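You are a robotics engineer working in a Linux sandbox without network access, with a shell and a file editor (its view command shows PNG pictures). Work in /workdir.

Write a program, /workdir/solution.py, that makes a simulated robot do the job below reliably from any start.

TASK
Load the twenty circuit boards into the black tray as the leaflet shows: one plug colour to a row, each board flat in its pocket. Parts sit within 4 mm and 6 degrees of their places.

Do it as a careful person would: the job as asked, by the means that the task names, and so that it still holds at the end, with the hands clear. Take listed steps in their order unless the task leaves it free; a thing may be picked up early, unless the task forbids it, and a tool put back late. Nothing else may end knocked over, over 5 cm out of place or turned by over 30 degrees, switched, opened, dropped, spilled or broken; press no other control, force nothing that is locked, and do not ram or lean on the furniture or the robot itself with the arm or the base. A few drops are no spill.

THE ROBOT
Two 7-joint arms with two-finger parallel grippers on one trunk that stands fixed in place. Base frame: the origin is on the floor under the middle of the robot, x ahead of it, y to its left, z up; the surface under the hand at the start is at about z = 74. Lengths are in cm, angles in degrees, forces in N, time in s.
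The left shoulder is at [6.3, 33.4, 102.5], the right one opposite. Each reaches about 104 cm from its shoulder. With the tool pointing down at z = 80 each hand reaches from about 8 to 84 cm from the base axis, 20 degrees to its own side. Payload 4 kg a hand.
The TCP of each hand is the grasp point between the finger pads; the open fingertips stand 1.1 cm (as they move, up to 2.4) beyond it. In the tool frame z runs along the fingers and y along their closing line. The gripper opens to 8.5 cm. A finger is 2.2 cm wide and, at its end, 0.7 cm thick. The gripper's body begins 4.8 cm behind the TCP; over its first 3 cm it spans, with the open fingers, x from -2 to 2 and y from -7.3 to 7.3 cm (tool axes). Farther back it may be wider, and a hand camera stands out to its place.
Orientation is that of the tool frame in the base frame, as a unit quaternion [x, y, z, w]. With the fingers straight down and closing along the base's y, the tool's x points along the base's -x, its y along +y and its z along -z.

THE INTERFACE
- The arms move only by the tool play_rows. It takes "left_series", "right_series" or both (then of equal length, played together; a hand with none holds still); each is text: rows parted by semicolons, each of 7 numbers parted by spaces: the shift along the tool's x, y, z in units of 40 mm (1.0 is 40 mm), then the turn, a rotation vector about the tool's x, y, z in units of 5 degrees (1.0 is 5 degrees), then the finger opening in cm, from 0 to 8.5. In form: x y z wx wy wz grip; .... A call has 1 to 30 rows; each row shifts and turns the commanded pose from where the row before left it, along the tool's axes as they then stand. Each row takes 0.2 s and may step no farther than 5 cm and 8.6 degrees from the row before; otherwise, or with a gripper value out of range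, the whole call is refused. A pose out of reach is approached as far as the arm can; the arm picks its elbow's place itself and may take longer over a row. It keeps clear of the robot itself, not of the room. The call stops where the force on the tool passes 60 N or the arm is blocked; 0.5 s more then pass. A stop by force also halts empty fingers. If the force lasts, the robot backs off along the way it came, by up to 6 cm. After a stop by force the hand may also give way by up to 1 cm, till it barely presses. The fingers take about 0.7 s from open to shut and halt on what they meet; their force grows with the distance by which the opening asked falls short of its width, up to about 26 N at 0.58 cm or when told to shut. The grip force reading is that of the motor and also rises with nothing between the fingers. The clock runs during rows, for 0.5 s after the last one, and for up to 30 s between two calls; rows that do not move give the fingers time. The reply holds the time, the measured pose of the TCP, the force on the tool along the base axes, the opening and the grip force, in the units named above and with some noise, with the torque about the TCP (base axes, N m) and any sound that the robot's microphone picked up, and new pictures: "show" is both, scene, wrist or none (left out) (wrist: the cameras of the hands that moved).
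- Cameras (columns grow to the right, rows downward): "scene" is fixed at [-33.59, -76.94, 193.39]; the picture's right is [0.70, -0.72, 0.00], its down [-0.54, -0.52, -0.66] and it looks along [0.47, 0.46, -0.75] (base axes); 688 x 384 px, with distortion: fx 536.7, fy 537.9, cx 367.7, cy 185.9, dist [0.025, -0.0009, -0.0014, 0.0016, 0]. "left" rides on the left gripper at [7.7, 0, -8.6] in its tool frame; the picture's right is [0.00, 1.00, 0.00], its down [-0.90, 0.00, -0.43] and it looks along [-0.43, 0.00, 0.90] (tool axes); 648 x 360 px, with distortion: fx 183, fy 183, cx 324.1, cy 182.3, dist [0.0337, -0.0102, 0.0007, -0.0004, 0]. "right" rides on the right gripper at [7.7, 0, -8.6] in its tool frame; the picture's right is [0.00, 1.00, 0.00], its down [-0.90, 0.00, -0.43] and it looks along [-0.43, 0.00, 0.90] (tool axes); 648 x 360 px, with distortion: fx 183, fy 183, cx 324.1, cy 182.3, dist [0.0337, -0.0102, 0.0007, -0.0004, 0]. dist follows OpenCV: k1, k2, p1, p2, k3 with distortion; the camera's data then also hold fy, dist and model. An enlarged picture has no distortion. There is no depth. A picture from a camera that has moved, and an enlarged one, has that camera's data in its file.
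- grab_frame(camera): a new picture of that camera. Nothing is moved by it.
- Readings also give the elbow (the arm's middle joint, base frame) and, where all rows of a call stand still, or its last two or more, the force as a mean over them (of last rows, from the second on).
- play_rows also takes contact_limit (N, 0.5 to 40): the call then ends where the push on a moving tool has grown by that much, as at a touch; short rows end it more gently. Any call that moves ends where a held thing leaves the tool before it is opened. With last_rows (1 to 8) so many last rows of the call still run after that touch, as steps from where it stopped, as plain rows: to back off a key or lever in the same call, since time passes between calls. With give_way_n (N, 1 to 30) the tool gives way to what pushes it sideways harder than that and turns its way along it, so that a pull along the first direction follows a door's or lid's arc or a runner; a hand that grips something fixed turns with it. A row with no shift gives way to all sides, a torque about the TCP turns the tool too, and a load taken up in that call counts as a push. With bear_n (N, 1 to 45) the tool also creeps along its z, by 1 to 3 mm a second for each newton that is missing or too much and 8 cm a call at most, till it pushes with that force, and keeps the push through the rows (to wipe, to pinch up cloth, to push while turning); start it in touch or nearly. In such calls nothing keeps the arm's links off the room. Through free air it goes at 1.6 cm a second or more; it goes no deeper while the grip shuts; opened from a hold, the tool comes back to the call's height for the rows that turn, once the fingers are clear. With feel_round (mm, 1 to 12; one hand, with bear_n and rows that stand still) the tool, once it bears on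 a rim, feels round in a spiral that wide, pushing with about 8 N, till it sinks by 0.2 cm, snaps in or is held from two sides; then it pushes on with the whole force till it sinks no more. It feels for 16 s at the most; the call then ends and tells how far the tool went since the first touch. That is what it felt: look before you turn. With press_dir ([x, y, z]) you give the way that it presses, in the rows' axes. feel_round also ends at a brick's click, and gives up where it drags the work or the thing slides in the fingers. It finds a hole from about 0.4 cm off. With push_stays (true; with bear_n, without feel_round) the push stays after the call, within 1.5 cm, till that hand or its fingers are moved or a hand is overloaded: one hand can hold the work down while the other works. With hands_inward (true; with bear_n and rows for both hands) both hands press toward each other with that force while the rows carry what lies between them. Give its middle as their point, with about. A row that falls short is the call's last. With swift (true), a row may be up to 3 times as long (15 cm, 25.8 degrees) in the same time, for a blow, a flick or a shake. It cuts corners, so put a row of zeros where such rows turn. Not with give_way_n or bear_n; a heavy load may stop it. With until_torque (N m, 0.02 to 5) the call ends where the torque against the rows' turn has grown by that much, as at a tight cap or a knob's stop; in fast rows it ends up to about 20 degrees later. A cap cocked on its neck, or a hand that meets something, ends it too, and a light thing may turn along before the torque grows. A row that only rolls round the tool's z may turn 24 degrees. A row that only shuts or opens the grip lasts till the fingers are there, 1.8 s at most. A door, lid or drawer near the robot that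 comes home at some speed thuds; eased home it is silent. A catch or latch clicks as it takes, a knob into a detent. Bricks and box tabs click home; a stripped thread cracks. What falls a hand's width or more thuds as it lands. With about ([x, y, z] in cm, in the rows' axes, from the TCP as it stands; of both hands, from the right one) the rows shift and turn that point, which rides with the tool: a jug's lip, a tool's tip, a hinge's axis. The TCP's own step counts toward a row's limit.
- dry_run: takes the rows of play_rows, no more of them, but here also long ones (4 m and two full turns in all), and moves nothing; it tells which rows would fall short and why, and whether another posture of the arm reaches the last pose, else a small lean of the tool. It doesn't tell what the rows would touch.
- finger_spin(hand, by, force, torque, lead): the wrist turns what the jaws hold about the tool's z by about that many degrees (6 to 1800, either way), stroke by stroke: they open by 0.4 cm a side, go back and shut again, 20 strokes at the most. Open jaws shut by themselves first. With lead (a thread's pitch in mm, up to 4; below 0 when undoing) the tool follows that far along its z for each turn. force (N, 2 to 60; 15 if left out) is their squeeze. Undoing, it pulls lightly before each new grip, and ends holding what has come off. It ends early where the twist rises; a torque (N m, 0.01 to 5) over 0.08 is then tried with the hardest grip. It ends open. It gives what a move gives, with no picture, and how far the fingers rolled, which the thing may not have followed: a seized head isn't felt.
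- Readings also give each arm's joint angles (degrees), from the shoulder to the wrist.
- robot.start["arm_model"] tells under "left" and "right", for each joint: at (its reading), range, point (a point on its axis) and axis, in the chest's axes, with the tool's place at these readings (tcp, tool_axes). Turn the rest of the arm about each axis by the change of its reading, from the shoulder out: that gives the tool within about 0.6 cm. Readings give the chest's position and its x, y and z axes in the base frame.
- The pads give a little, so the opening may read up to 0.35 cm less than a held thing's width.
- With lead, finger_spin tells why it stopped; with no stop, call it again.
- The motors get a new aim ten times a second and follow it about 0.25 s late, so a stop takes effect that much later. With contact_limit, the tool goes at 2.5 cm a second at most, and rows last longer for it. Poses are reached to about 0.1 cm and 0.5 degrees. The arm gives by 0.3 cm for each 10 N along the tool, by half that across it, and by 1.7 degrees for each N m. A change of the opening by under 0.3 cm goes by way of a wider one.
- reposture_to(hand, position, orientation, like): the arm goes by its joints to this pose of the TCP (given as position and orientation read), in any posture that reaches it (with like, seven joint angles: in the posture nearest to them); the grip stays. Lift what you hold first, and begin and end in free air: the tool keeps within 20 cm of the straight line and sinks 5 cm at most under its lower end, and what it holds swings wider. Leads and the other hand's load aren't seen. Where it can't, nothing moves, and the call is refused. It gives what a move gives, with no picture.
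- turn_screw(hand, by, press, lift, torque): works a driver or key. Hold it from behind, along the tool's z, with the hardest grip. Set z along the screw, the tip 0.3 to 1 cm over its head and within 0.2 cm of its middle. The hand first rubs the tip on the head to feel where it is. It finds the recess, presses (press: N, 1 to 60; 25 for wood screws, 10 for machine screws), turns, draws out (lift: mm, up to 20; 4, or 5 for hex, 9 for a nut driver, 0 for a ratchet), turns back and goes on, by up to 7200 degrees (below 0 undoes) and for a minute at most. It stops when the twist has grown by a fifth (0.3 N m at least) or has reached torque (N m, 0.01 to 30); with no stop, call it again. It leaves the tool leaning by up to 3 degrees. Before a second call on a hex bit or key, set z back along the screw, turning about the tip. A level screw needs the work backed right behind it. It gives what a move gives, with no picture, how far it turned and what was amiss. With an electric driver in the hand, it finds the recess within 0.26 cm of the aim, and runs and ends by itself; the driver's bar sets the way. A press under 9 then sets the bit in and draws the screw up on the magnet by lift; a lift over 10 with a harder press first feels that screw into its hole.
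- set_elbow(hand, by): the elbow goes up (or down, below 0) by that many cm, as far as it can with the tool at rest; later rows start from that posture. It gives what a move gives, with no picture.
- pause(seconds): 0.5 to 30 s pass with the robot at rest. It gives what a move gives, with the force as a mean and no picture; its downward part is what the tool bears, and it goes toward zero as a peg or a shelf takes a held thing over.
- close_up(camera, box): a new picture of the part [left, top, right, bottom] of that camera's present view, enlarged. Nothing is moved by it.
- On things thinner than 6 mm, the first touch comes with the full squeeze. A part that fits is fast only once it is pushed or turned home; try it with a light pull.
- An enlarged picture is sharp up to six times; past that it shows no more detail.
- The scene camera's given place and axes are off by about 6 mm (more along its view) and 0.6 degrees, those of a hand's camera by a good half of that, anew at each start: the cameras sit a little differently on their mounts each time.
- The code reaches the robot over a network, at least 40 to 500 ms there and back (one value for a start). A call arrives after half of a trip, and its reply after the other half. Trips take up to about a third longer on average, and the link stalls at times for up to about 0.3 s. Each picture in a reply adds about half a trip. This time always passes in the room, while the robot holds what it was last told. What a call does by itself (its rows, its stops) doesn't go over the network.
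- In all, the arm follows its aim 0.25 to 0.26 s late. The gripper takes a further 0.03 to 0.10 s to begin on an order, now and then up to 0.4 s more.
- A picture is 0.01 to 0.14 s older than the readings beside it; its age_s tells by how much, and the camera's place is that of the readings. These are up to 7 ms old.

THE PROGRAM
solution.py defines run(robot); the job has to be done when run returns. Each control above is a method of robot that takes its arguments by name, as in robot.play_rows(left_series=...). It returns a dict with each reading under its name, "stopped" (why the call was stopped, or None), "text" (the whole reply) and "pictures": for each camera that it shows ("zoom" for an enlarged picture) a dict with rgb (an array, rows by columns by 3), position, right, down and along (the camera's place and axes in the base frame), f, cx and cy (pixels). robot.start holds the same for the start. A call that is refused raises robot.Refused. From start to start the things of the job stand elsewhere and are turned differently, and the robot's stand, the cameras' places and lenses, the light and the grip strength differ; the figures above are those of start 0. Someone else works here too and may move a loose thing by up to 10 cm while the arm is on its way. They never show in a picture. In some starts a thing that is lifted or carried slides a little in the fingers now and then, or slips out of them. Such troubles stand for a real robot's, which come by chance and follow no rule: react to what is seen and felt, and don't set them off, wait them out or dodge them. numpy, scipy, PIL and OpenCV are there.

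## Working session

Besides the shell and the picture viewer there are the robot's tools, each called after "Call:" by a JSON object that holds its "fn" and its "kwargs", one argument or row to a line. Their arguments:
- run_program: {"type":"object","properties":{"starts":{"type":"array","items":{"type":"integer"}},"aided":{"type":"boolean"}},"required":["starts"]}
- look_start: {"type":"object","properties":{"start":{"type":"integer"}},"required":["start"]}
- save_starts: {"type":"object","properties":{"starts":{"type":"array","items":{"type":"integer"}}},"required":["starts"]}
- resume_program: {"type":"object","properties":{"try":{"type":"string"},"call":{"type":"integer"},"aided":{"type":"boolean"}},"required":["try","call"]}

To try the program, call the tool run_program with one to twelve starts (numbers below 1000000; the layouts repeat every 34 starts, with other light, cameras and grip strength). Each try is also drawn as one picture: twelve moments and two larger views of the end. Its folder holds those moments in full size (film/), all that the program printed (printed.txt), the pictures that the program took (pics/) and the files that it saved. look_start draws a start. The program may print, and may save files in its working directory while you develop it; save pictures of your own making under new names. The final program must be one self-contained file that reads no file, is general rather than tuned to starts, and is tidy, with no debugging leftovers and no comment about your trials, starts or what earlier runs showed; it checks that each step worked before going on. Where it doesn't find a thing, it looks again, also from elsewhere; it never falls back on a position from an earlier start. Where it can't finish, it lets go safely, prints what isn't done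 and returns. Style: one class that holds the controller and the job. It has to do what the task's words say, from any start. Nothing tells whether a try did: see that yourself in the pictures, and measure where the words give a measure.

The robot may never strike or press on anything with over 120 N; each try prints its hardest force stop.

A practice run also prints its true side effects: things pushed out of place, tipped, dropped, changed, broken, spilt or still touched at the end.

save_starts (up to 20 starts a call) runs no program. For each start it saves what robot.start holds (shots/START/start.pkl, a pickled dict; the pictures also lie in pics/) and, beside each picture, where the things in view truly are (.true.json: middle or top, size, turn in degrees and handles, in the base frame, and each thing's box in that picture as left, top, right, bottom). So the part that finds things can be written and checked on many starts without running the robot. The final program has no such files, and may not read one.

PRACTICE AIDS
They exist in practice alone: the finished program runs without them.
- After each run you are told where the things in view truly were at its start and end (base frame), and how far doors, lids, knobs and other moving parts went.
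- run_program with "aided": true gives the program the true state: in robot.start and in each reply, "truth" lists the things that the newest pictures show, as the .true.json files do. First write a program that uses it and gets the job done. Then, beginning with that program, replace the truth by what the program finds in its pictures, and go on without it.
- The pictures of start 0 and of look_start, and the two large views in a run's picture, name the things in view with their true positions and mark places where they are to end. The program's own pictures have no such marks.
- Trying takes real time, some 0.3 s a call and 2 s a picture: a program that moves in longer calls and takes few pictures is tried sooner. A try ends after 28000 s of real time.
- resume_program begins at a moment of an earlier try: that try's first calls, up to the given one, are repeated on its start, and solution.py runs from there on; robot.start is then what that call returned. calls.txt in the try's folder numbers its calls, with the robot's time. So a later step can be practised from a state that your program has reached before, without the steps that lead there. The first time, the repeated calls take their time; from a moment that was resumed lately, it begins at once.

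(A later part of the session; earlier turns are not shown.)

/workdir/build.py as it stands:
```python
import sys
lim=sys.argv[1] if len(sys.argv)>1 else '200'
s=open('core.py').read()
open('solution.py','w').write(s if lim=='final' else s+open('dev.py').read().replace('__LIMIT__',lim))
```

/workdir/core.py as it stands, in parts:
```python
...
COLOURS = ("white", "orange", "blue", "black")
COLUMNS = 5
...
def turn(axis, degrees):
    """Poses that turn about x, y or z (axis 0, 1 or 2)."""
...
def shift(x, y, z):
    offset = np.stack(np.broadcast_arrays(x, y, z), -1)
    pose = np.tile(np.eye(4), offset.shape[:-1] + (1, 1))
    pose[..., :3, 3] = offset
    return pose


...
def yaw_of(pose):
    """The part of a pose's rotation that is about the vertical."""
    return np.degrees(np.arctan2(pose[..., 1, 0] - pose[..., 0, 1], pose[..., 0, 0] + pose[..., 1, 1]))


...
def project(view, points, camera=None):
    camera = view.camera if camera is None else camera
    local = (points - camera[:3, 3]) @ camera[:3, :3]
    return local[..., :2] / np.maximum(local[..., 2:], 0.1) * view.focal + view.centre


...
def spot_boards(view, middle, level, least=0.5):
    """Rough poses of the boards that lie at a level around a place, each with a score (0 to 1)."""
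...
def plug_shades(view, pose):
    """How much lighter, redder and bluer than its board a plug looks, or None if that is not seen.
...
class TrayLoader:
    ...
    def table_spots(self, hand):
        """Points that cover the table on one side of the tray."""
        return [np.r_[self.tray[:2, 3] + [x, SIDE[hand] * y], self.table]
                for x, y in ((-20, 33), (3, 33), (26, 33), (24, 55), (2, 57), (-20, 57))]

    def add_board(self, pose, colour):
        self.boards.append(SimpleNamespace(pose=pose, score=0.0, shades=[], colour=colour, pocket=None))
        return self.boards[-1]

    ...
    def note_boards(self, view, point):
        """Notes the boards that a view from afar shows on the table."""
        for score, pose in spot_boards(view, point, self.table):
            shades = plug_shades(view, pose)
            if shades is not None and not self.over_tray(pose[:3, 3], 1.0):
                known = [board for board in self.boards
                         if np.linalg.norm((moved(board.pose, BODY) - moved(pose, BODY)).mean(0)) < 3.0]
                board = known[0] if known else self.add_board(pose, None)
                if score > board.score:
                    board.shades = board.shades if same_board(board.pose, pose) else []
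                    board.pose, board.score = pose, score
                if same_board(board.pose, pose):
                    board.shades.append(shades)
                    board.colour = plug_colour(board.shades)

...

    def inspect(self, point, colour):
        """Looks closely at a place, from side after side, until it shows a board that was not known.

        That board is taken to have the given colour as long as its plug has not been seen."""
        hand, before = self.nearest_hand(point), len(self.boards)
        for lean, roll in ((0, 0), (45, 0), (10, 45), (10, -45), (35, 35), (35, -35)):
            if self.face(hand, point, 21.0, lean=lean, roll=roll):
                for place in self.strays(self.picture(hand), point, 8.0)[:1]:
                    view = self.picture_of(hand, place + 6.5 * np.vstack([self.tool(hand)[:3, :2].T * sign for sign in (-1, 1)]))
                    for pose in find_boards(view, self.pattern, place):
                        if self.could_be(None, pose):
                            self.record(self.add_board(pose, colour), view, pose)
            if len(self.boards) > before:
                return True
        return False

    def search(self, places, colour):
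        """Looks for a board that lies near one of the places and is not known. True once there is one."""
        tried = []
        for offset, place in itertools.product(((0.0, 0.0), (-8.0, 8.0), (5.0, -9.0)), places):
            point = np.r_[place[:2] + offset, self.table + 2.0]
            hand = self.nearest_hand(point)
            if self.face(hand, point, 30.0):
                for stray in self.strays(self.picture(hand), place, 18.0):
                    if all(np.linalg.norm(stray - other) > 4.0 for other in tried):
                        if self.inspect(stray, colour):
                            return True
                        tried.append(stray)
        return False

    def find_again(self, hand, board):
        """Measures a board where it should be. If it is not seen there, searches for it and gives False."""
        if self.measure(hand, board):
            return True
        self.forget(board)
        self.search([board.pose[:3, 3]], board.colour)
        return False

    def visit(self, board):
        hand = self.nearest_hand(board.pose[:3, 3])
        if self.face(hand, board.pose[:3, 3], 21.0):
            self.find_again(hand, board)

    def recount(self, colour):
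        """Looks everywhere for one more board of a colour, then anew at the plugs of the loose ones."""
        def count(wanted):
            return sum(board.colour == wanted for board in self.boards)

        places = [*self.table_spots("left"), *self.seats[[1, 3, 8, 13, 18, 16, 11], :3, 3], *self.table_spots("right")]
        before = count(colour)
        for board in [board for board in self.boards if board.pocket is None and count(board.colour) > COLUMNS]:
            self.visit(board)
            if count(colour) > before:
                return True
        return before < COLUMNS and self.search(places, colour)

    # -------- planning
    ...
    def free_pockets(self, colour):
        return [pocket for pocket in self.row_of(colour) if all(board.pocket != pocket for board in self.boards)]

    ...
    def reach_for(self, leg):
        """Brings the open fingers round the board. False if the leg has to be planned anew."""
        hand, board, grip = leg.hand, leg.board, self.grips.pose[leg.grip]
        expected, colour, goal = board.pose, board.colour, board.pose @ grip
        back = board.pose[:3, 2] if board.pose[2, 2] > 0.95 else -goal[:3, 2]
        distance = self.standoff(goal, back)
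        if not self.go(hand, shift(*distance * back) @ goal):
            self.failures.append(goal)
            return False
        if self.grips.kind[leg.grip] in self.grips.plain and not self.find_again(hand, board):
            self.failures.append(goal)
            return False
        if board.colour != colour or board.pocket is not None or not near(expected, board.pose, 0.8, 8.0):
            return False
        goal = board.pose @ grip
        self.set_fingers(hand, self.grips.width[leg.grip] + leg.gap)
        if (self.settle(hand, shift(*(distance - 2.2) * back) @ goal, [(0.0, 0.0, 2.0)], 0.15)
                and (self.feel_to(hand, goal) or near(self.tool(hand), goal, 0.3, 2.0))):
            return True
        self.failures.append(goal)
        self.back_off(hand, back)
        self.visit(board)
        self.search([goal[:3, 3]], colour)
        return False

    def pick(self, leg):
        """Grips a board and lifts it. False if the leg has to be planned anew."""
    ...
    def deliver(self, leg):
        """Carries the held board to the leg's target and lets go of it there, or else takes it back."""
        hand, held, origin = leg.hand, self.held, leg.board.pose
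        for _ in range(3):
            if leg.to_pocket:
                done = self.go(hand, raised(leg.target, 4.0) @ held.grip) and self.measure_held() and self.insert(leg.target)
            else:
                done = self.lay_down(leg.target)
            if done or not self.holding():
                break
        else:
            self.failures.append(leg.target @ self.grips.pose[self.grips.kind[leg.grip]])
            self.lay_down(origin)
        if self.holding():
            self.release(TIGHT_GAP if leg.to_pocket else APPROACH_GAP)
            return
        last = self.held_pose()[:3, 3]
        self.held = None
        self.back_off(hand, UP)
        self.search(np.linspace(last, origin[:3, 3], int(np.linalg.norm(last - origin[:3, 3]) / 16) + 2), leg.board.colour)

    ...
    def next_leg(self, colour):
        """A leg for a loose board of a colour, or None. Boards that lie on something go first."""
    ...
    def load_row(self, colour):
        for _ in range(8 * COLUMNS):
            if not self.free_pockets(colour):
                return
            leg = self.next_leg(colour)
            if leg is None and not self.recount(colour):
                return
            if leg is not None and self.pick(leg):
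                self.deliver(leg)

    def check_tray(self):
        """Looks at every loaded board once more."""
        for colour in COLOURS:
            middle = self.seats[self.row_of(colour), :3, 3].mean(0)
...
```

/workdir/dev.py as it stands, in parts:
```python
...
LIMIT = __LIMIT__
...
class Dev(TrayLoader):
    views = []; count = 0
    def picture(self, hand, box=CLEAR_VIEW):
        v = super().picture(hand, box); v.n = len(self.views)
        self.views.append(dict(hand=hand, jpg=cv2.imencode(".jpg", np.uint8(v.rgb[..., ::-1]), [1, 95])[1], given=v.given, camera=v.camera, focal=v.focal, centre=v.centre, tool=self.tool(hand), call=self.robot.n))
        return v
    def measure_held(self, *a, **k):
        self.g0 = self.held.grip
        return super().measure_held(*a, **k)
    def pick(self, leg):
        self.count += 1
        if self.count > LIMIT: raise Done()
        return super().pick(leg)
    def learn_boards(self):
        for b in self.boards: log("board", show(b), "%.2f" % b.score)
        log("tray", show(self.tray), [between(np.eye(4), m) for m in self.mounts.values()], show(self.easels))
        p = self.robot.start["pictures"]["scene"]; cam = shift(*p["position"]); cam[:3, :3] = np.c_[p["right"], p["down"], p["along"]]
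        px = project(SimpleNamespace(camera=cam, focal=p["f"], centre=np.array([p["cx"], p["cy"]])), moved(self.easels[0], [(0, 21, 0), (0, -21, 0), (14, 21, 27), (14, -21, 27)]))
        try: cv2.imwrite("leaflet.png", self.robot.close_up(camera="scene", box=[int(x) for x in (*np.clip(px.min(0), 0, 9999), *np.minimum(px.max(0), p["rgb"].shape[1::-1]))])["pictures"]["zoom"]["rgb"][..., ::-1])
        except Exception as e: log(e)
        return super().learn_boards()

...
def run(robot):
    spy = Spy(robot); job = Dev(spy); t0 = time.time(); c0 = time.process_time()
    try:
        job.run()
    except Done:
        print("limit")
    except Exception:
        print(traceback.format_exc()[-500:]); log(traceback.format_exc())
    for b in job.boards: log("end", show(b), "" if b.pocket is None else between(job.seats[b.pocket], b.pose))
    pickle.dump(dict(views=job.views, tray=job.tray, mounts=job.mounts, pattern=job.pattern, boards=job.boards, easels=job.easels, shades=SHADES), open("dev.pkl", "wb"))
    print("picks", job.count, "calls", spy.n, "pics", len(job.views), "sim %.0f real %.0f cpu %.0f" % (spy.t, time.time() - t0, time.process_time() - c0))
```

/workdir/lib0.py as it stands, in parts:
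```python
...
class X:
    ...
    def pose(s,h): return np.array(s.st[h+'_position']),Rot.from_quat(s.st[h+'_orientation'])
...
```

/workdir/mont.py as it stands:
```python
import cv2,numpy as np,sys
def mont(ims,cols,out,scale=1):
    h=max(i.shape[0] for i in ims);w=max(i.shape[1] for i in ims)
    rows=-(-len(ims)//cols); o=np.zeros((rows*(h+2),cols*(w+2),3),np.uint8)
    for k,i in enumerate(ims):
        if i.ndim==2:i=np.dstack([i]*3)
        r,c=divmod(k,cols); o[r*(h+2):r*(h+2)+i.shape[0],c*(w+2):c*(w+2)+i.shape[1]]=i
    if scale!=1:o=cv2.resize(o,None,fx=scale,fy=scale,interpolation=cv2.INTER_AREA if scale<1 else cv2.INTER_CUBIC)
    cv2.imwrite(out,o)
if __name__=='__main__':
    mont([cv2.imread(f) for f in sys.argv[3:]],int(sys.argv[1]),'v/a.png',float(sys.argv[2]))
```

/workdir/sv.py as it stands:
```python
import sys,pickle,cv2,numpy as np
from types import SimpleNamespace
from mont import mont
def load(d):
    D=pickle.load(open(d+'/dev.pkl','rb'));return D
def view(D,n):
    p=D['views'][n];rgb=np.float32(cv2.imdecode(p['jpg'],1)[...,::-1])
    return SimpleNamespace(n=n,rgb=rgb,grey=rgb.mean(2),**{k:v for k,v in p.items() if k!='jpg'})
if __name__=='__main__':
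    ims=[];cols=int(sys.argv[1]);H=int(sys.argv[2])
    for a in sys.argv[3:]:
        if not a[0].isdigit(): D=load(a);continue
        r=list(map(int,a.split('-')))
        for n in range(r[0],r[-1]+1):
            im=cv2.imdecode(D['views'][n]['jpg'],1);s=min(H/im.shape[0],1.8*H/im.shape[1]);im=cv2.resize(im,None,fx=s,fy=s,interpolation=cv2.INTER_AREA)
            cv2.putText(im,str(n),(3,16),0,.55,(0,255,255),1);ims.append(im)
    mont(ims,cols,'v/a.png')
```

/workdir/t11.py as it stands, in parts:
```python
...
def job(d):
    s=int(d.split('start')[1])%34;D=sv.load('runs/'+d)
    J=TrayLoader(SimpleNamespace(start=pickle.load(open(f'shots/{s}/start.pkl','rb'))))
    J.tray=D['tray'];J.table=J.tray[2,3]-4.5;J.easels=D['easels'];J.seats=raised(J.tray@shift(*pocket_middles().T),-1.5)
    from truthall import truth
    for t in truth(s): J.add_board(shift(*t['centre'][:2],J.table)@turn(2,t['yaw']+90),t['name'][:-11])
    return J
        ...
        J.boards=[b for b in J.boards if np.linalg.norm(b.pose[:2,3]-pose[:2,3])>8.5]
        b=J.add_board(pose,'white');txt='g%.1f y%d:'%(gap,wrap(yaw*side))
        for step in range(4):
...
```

View /workdir/runs/012_start0/film.png

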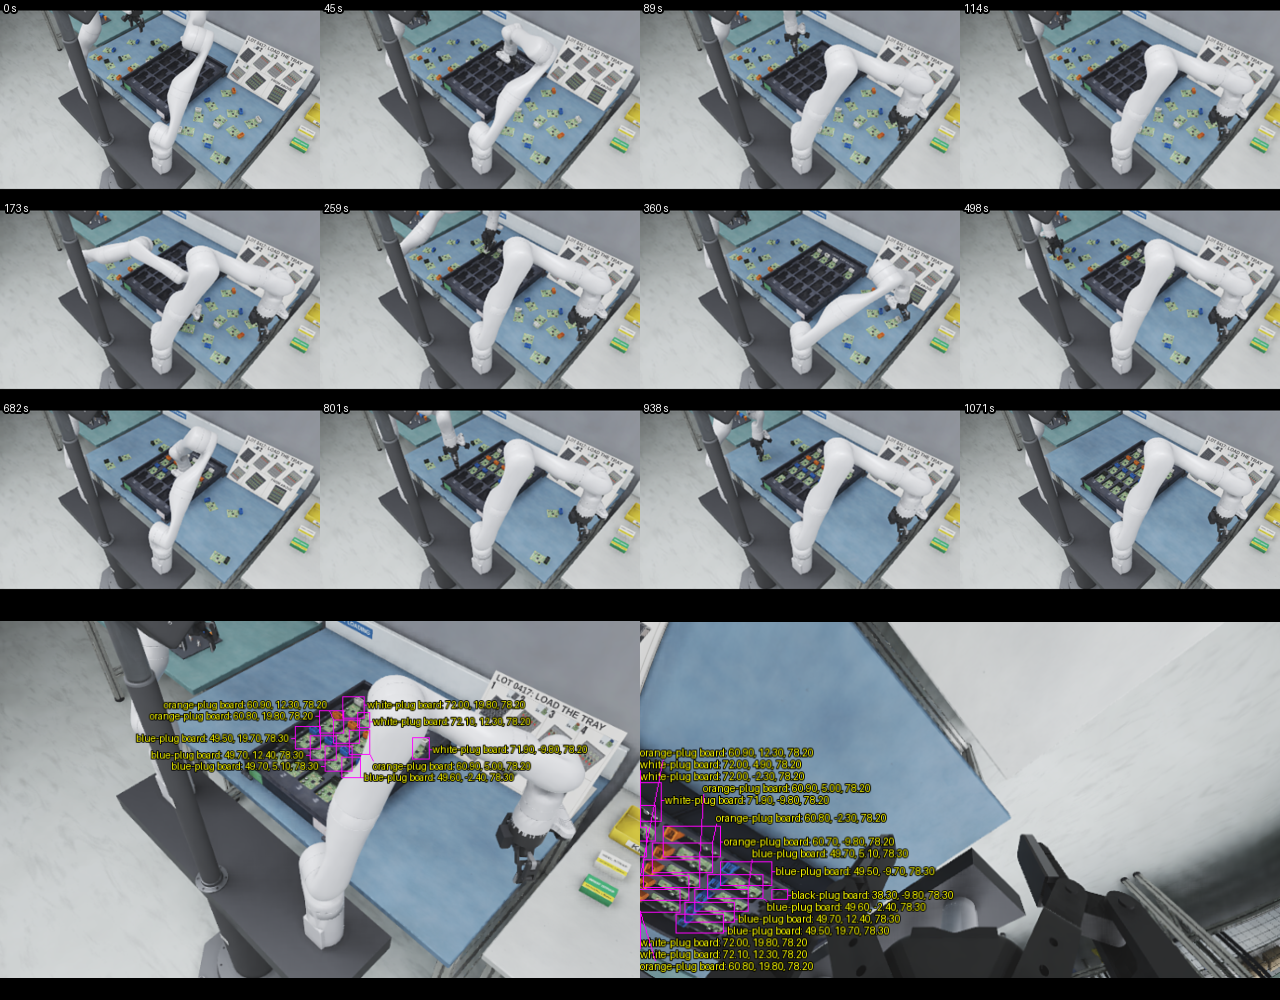

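```bash
cd /workdir && sed -n 120,185p runs/012_start0/log.txt | cut -c1-220; echo ...; sed -n 712,745p runs/012_start0/log.txt | cut -c1-220; grep "^ *board <" runs/012_start0/log.txt; python3 sv.py 6 230 runs/012_start0 152-171
```

```text
    #92 t152.1 play_rows right rows27 [ 51.31 -29.78  83.42] F [-0.5 -0.8 -0.8] o 8.5 g 0.1 q [-21  37 -32 106  23  40  32] 
  =travel True 
=learn_boards True 
load_row white
  plan <white P(29.74 -27.43 73.99 y120.0 t0.0) pk=None>
  =plan leg<c0.5 <white P(29.74 -27.43 73.99 y120.0 t0.0) pk=None> left g9(side0 lean-10 var0) -> P(71.92 19.73 77.49 y0.1 t0.0) pk=True> 
  pick leg<c0.5 <white P(29.74 -27.43 73.99 y120.0 t0.0) pk=None> left g9(side0 lean-10 var0) -> P(71.92 19.73 77.49 y0.1 t0.0) pk=True>
    travel right T(38.16 -60.01 99.99 y140.0 t0.0)
      #95 t157.0 play_rows right rows16 [ 38.28 -60.16  99.98] F [ 0.1  0.4 -0.1] o 8.5 g 0.1 q [-47  19  -9  93   3  69  -2] 
    =travel True 
    travel left T(27.34 -25.17 81.60 y120.0 t10.0)
      #97 t164.1 play_rows left rows30 [ 26.93 -24.95  81.57] F [ 0.1  0.5 -0.3] o 8.52 g 0.1 q [ 62  64 -21  46  17  82 -17] 
    =travel True 
    measure left <white P(29.74 -27.43 73.99 y120.0 t0.0) pk=None>
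      fits view27 [54] P(29.73 -27.35 74.03 y120.3 t0.1)
    =measure True <white P(29.73 -27.35 74.02 y120.3 t0.0) pk=None>
    #99 t166.2 play_rows left rows2 [ 26.93 -24.99  81.63] F [-0.6  0.1 -0.3] o 4.93 g 0.2 q [ 62  64 -21  46  17  82 -17] 
    settle left T(27.31 -25.10 79.43 y120.3 t10.0) [[0.00,0.00,2.00]] 0.15
      #100 t167.8 play_rows left rows4 [ 27.24 -25.16  79.4 ] F [1.  0.8 0. ] o 4.93 g 0.1 q [ 62  66 -20  46  17  80 -18] 
    =settle True 
    feel_to left T(27.31 -25.10 77.63 y120.3 t10.0)
      #101 t170.0 play_rows left rows6 [ 27.31 -25.2   77.71] F [-0.9 -0.3  0.6] o 4.93 g 0.0 q [ 62  67 -20  46  17  79 -17] 
    =feel_to True 
    #102 t171.6 play_rows left rows2 [ 27.32 -25.2   77.75] F [-0.6  0.5  0.2] o 3.5 g 25.7 q [ 62  67 -20  47  17  78 -17] 
    #103 t173.4 play_rows left rows5 [ 27.3  -25.13  80.71] F [-0.5  0.6 -0.5] o 3.5 g 25.8 q [ 62  65 -22  46  18  82 -18] 
    measure_held
      fits view28 [49] P(29.71 -27.31 77.01 y120.2 t0.3)
    =measure_held True P(29.71 -27.31 77.01 y120.2 t0.3) dgrip [-0.04  0.01  0.03 -0.3   0.04 -0.11]
  =pick True 
  deliver leg<c0.5 <white P(29.73 -27.35 74.02 y120.3 t0.0) pk=None> left g9(side0 lean-10 var0) -> P(71.92 19.73 77.49 y0.1 t0.0) pk=True>
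    travel left T(75.02 20.70 85.19 y0.1 t9.9)
      #106 t176.8 play_rows left rows26 [ 36.66 -16.05  86.83] F [2.8 1.8 0. ] o 2.34 g 0.0 q [ 50  55 -25  57  23  82  11] STOP stopped in row 10 (left hand): the held thing left the tool; the commanded pose is now the 
    =travel False 
    #107 t178.5 play_rows left rows4 [ 36.31 -16.23  90.82] F [-0.1 -0.6 -0.2] o 2.34 g 0.0 q [ 50  53 -25  54  22  87  12] 
    #108 t180.3 play_rows left rows2 [ 36.33 -16.23  90.8 ] F [ 0.5 -0.2  0.3] o 8.53 g 0.1 q [ 50  53 -25  54  22  87  12] 
    search [[ 38.04 -19.    83.13]
 [ 29.73 -27.35  74.02]] white
      travel left T(38.16 59.99 99.99 y-140.0 t0.0)
        #110 t186.2 play_rows left rows24 [ 38.22  60.04 100.31] F [0.5 0.1 0.2] o 8.53 g 0.1 q [-36  17   6  94  -2  69   2] 
      =travel True 
      travel right T(31.92 -21.67 96.57 y-156.4 t6.5)
        #112 t190.1 play_rows right rows14 [ 31.86 -21.8   96.64] F [-0.1 -0.4 -0.9] o 8.5 g 0.0 q [-13  -2 -35 124  -2  50   3] 
      =travel True 
      strays view29 [ 38.04 -19.    83.13] 18.00
      =strays [] 
      travel right T(31.27 -33.84 96.57 y-76.6 t6.5)
        #115 t194.6 play_rows right rows14 [ 31.35 -33.71  96.67] F [ 0.   1.1 -0.5] o 8.5 g 0.0 q [-26   1 -16 122  -7  60 116] 
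      =travel True 
      strays view30 [ 29.73 -27.35  74.02] 18.00
      =strays [[ 30.26 -27.78  75.16]] 
      inspect [ 30.26 -27.78  75.16] white
        travel right T(34.74 -32.73 86.74 y-47.8 t6.5)
          #118 t197.7 play_rows right rows8 [ 34.88 -32.85  86.67] F [-0.2  0.3  0.9] o 8.5 g 0.0 q [-25  19 -25 126   4  41 130] 
        =travel True 
        strays view31 [ 30.26 -27.78  75.16] 8.00
        =strays [[ 30.07 -27.91  75.46]] 
        fits view32 [55, 55, 9, 5, 55, 55, 55, 55, 55, 55, 55, 55, 0, 0, 0, 0, 55, 55, 55, 55, 55, 55, 55, 55, 55, 55] P(30.09 -27.06 73.98 y96.8 t0.2) P(43.20 -25.66 73.80 y32.8 t1.8)
      =inspect True 
    =search True 
  =deliver None 
  plan <white P(30.09 -27.06 73.99 y96.8 t0.0) pk=None>
  =plan leg<c0.5 <white P(30.09 -27.06 73.99 y96.8 t0.0) pk=None> left g9(side0 lean-10 var0) -> P(71.92 19.73 77.49 y0.1 t0.0) pk=True> 
  pick leg<c0.5 <white P(30.09 -27.06 73.99 y96.8 t0.0) pk=None> left g9(side0 lean-10 var0) -> P(71.92 19.73 77.49 y0.1 t0.0) pk=True>
    travel right T(38.16 -60.01 99.99 y140.0 t0.0)
      #122 t207.0 play_rows right rows26 [ 38.04 -59.85 100.17] F [ 0.3 -0.2 -0.6] o 8.5 g 0.0 q [-26  18  19  95  -6  69   6] 
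    =travel True 
...
    travel left T(44.24 59.21 81.44 y-66.0 t0.0)
      #344 t567.3 play_rows left rows22 [55.53 39.58 85.39] F [-0.4 -0.4  0.2] o 8.5 g 0.1 q [-16  41 -17  86  15  60  16] 
      #345 t572.5 play_rows left rows22 [44.3  59.29 81.49] F [-1.4  0.3 -0.7] o 8.5 g 0.0 q [-24  38  17 101 -15  43 -66] 
    =travel True 
    measure left <blue P(41.99 61.93 73.99 y-66.0 t0.0) pk=None>
      fits view83 [54] P(42.03 61.98 74.01 y-67.7 t0.4)
    =measure True <blue P(42.03 61.98 73.99 y-67.7 t0.0) pk=None>
    #347 t574.7 play_rows left rows2 [44.31 59.28 81.52] F [0.1 0.  1.3] o 4.89 g 0.1 q [-24  38  17 101 -15  43 -66] 
    settle left T(44.20 59.20 79.24 y-67.7 t0.0) [[0.00,0.00,2.00]] 0.15
      #348 t576.3 play_rows left rows4 [44.23 59.1  79.14] F [ 1.2 -0.2  0.2] o 4.89 g 0.0 q [-24  40  16 102 -16  40 -64] 
    =settle True 
    feel_to left T(44.20 59.20 77.44 y-67.7 t0.0)
      #349 t578.3 play_rows left rows6 [44.02 59.34 77.37] F [-0.2 -0.5 -0.3] o 4.89 g 0.1 q [-25  42  15 103 -16  37 -63] 
    =feel_to True 
    #350 t579.9 play_rows left rows2 [44.04 59.33 77.4 ] F [-0.3 -0.4  0.5] o 3.54 g 26.3 q [-25  42  15 103 -16  37 -63] 
    #351 t581.6 play_rows left rows5 [44.16 59.32 80.47] F [-0.4 -1.3 -1. ] o 2.31 g 0.1 q [-24  39  16 102 -15  42 -64] 
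    measure_held
    =measure_held False 
    release 1.40
      #352 t583.2 play_rows left rows2 [44.13 59.28 80.45] F [ 0.7  0.  -0.2] o 4.9 g 0.0 q [-24  39  16 102 -15  42 -64] 
      #353 t584.8 play_rows left rows4 [44.1  59.36 84.49] F [-0.3 -0.4  0.2] o 4.9 g 0.1 q [-23  35  18 100 -14  47 -65] 
      #354 t586.4 play_rows left rows2 [44.09 59.36 84.46] F [-0.3  0.4  0.7] o 8.47 g 0.0 q [-23  35  18 100 -14  47 -65] 
      measure left <blue P(42.03 61.98 73.99 y-67.7 t0.0) pk=None>
        fits view84 [55] P(41.94 61.91 73.98 y-67.2 t0.2)
      =measure True <blue P(41.94 61.91 73.99 y-67.2 t0.0) pk=None>
    =release None 
  =pick False 
  plan <blue P(41.94 61.91 73.99 y-67.2 t0.0) pk=None>
  =plan leg<c0.3 <blue P(41.94 61.91 73.99 y-67.2 t0.0) pk=None> left g80(side3 lean0 var0) -> P(49.52 19.70 77.49 y0.1 t0.0) pk=True> 
  pick leg<c0.3 <blue P(41.94 61.91 73.99 y-67.2 t0.0) pk=None> left g80(side3 lean0 var0) -> P(49.52 19.70 77.49 y0.1 t0.0) pk=True>
    travel left T(44.13 59.14 81.55 y-157.2 t0.0)
      #357 t591.4 play_rows left rows16 [44.21 59.16 81.5 ] F [ 0.4  0.3 -0.5] o 8.47 g 0.0 q [-39  38  -7 101   7  42   5] 
    =travel True 
    measure left <blue P(41.94 61.91 73.99 y-67.2 t0.0) pk=None>
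  board <black P(44.82 47.68 73.99 y162.0 t0.0) pk=None> 0.81
  board <orange P(42.54 34.79 73.99 y180.0 t0.0) pk=None> 0.78
  board <white P(56.42 32.49 73.99 y-162.0 t0.0) pk=None> 0.74
  board <orange P(26.83 36.07 73.99 y-72.0 t0.0) pk=None> 0.64
  board <black P(74.15 45.16 73.99 y174.0 t0.0) pk=None> 0.78
  board <black P(72.95 35.82 73.99 y-174.0 t0.0) pk=None> 0.76
  board <blue P(60.99 56.93 73.99 y-66.0 t0.0) pk=None> 0.74
  board <blue P(41.99 61.93 73.99 y-66.0 t0.0) pk=None> 0.76
  board <black P(32.83 48.91 73.99 y72.0 t0.0) pk=None> 0.58
  board <orange P(30.11 62.20 73.99 y-84.0 t0.0) pk=None> 0.58
  board <blue P(54.79 -25.35 73.99 y66.0 t0.0) pk=None> 0.82
  board <white P(43.32 -25.81 73.99 y30.0 t0.0) pk=None> 0.73
  board <white P(48.14 -36.81 73.99 y180.0 t0.0) pk=None> 0.70
  board <white P(29.74 -27.43 73.99 y120.0 t0.0) pk=None> 0.54
  board <orange P(70.33 -27.48 73.99 y-42.0 t0.0) pk=None> 0.78
  board <white P(61.32 -51.81 73.99 y-30.0 t0.0) pk=None> 0.73
  board <blue P(32.88 -40.26 73.99 y-156.0 t0.0) pk=None> 0.68
  board <orange P(48.01 -47.98 73.99 y-102.0 t0.0) pk=None> 0.78
  board <black P(29.27 -51.78 73.99 y-78.0 t0.0) pk=None> 0.57
```

View /workdir/runs/012_start0/leaflet.png

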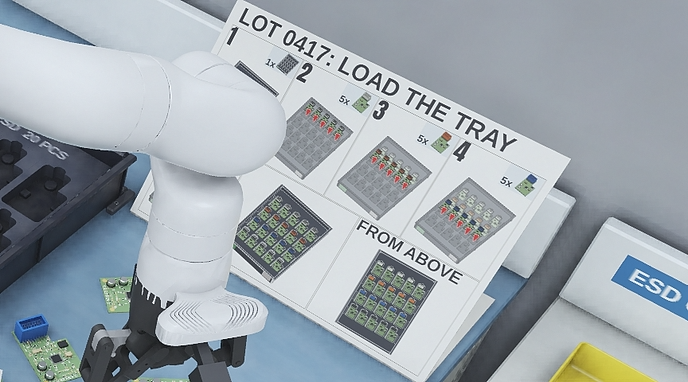

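```bash
cd /workdir && export OMP_NUM_THREADS=1 && cp v/a.png v/b.png && cat > t12.py <<'E'
from core import *
import sv,sys
D=sv.load(sys.argv[1]);p=np.array([float(sys.argv[2]),float(sys.argv[3]),74.0])
for n in range(14,27):
    v=sv.view(D,n)
    px=project(v,p)
    if (px>0).all() and (px<v.rgb.shape[1::-1]).all():
        print(n,px.round(),[(round(float(s),2),q[:2,3].round(1),yaw_of(q).round(),plug_shades(v,q)) for s,q in spot_boards(v,p,74.0,0.3) if np.linalg.norm(q[:3,3]-p)<6])
E
python3 t12.py runs/012_start0 59.4 -40; python3 sv.py 3 330 runs/012_start0 20-25
```

```text
20 [74. 17.] [(0.39, array([ 60.1, -38.1]), np.float64(-72.0), None)]
21 [317.  67.] [(0.63, array([ 59.5, -40.2]), np.float64(-48.0), None)]
22 [599.  81.] [(0.33, array([ 64.7, -41.8]), np.float64(-48.0), None)]
23 [540. 266.] [(0.48, array([ 59.4, -39.9]), np.float64(-42.0), array([-3.8427641e-04, -1.8546428e-01,  4.7535715e-01], dtype=float32))]
24 [340. 322.] [(0.48, array([ 57.7, -38.5]), np.float64(108.0), None)]
```

View /workdir/v/a.png

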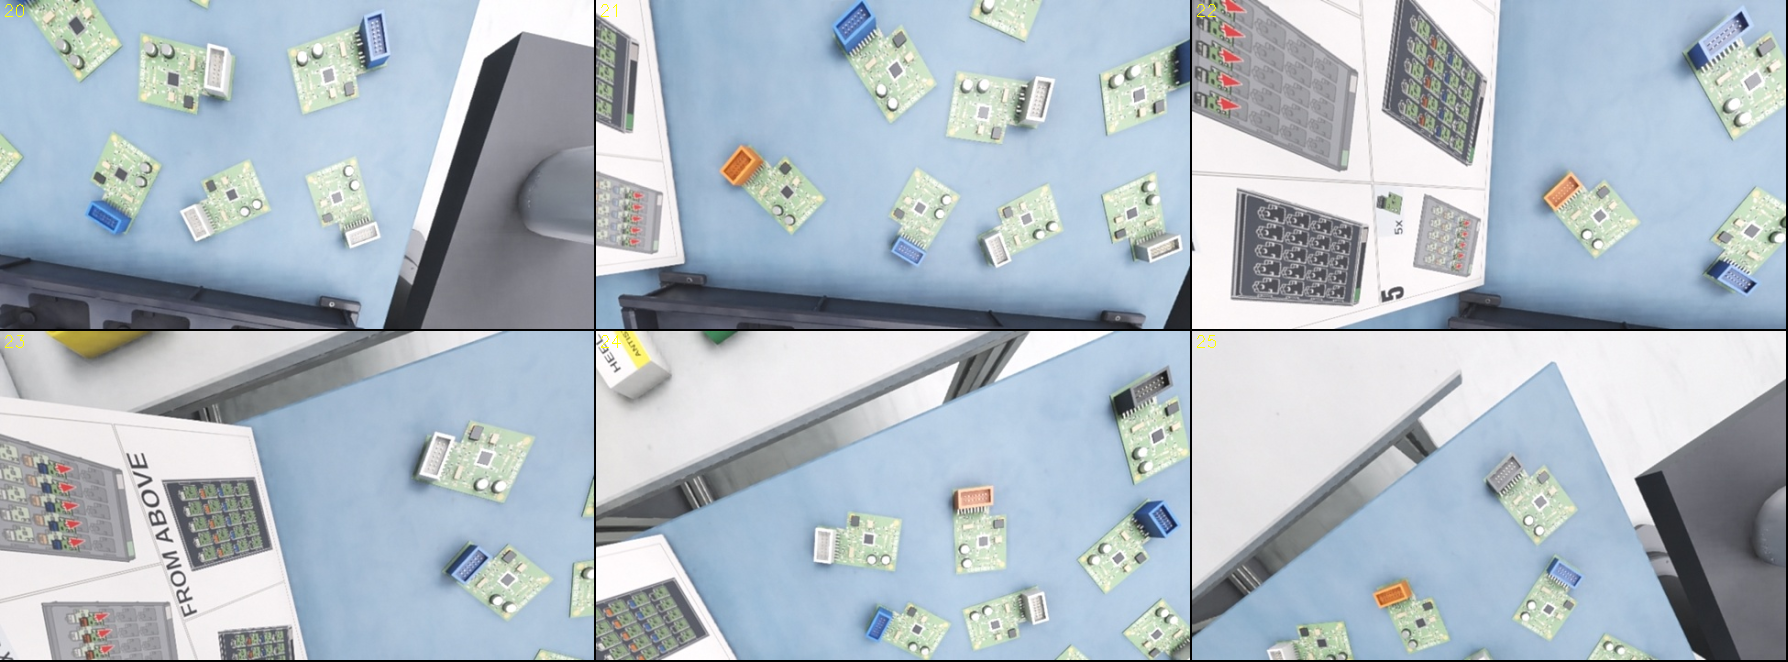

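```bash
cd /workdir && export OMP_NUM_THREADS=1 && sed -n 135,156p runs/012_start3/log.txt | cut -c1-200; cat > ed.py <<'E'
def edit(pairs,f='core.py'):
    s=open(f).read()
    for a,b in pairs:
        assert s.count(a)==1,(s.count(a),a)
        s=s.replace(a,b)
    open(f,'w').write(s)
E
python3 - <<'E'
from ed import edit
edit([
("for x, y in ((-20, 33), (3, 33), (26, 33), (24, 55), (2, 57), (-20, 57))]",
 "for x, y in ((-20, 32), (3, 32), (26, 32), (14, 44), (-9, 44), (-20, 57), (2, 57), (24, 55))]"),
('''    def add_board(self, pose, colour):
        self.boards.append(''','''    def count(self, colour):
        return sum(board.colour == colour for board in self.boards)

    def add_board(self, pose):
        """Until its plug has been seen, a board is taken to have the colour that is most lacking."""
        colour = min(COLOURS, key=self.count)
        self.boards.append('''),
("self.add_board(pose, None)","self.add_board(pose)"),
('''    def inspect(self, point, colour):
        """Looks closely at a place, from side after side, until it shows a board that was not known.

        That board is taken to have the given colour as long as its plug has not been seen."""
''','''    def inspect(self, point):
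        """Looks closely at a place, from side after side, until it shows a board that was not known."""
'''),
("self.add_board(pose, colour), view","self.add_board(pose), view"),
("def search(self, places, colour):","def search(self, places):"),
("self.inspect(stray, colour)","self.inspect(stray)"),
("self.search([board.pose[:3, 3]], board.colour)","self.search([board.pose[:3, 3]])"),
('''        """Looks everywhere for one more board of a colour, then anew at the plugs of the loose ones."""
        def count(wanted):
            return sum(board.colour == wanted for board in self.boards)

        places = [*self.table_spots("left"), *self.seats[[1, 3, 8, 13, 18, 16, 11], :3, 3], *self.table_spots("right")]
        before = count(colour)
        for board in [board for board in self.boards if board.pocket is None and count(board.colour) > COLUMNS]:
            self.visit(board)
            if count(colour) > before:
                return True
        return before < COLUMNS and self.search(places, colour)
''','''        """Looks anew at the plugs of any colour with too many boards, and everywhere for missing boards."""
        for board in sorted(self.boards, key=lambda board: len(board.shades)):
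            if self.count(board.colour) > COLUMNS:
                self.visit(board)
        places = [*self.table_spots("left"), *self.seats[[1, 3, 8, 13, 18, 16, 11], :3, 3], *self.table_spots("right")]
        while len(self.boards) < len(self.seats) and self.search(places):
            pass
'''),
("def recount(self, colour):","def recount(self):"),
("        self.search([goal[:3, 3]], colour)\n","        self.search([goal[:3, 3]])\n"),
('''        self.search(np.linspace(last, origin[:3, 3], int(np.linalg.norm(last - origin[:3, 3]) / 16) + 2), leg.board.colour)''',
 '''        self.search(np.linspace(last, origin[:3, 3], int(np.linalg.norm(last - origin[:3, 3]) / 16) + 2))'''),
('''            if not self.free_pockets(colour):
                return
            leg = self.next_leg(colour)
            if leg is None and not self.recount(colour):
                return
            if leg is not None and self.pick(leg):
                self.deliver(leg)
''','''            leg = self.next_leg(colour)
            if leg is None and self.count(colour) < COLUMNS:
                self.recount()
                leg = self.next_leg(colour)
            if leg is None:
                return
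            if self.pick(leg):
                self.deliver(leg)
'''),
('''        for _ in range(3):
            for colour in COLOURS:
                self.load_row(colour)
''','''        for _ in range(3):
            self.recount()
            for colour in COLOURS:
                self.load_row(colour)
'''),
])
edit([("views = []; count = 0","views = []; picks = 0"),("self.count += 1","self.picks += 1"),("self.count > LIMIT","self.picks > LIMIT"),("job.count,","job.picks,")],'dev.py')
edit([("J.add_board(shift(*t['centre'][:2],J.table)@turn(2,t['yaw']+90),t['name'][:-11])","J.add_board(shift(*t['centre'][:2],J.table)@turn(2,t['yaw']+90)).colour=t['name'][:-11]"),("b=J.add_board(pose,'white');","b=J.add_board(pose);b.colour='white';")],'t11.py')
E
python3 build.py 200; python3 -c "import core"
```

```text
      fits view27 [54] P(39.02 -20.44 74.06 y59.4 t0.3)
    =measure True <white P(39.02 -20.45 74.04 y59.4 t0.0) pk=None>
    #99 t141.5 play_rows left rows2 [ 39.33 -17.39  81.82] F [ 0.   0.4 -0.3] o 4.91 g 0.0 q [  70   61   13   52    5   78 -123] 
    settle left T(39.69 -17.45 79.53 y-120.6 t20.0) [[0.00,0.00,2.00]] 0.15
      #100 t142.9 play_rows left rows4 [ 39.73 -17.48  79.54] F [-0.4  0.3 -0.8] o 4.91 g 0.1 q [  70   63   13   52    5   76 -124] 
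    =settle True 
    feel_to left T(39.69 -17.45 77.73 y-120.6 t20.0)
      #101 t144.8 play_rows left rows6 [ 39.69 -17.47  77.83] F [-0.9  0.6 -0.4] o 4.91 g 0.1 q [  70   64   13   53    5   74 -124] 
    =feel_to True 
    #102 t146.2 play_rows left rows2 [ 39.69 -17.46  77.82] F [0.6 0.  0.1] o 2.31 g 0.1 q [  69   64   13   53    5   74 -124] 
    release 1.40
      #103 t147.4 play_rows left rows2 [ 39.69 -17.46  77.82] F [ 0.2  0.  -0.3] o 4.92 g 0.0 q [  69   64   13   53    5   74 -124] 
      #104 t148.8 play_rows left rows4 [ 39.66 -17.45  81.81] F [0.3 0.6 0.7] o 4.92 g 0.1 q [  70   61   13   52    5   78 -123] 
      #105 t150.3 play_rows left rows2 [ 39.66 -17.46  81.8 ] F [-0.4  0.6  0.4] o 8.54 g 0.1 q [  70   61   13   52    5   78 -123] 
      measure left <white P(39.02 -20.45 74.04 y59.4 t0.0) pk=None>
        fits view28 [0, 24, 14] P(37.38 -22.96 74.04 y57.4 t0.3)
      =measure True <white P(37.38 -22.96 74.04 y57.4 t0.0) pk=None>
    =release None 
  =pick False 
  plan <white P(73.01 38.50 74.04 y-168.0 t0.0) pk=None>
  =plan leg<c4.1 <white P(73.01 38.50 74.04 y-168.0 t0.0) pk=None> left g80(side3 lean0 var0) -> P(46.77 49.62 74.04 y-59.9 t0.0) pk=False> 
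  pick leg<c4.1 <white P(73.01 38.50 74.04 y-168.0 t0.0) pk=None> left g80(side3 lean0 var0) -> P(46.77 49.62 74.04 y-59.9 t0.0) pk=False>
```

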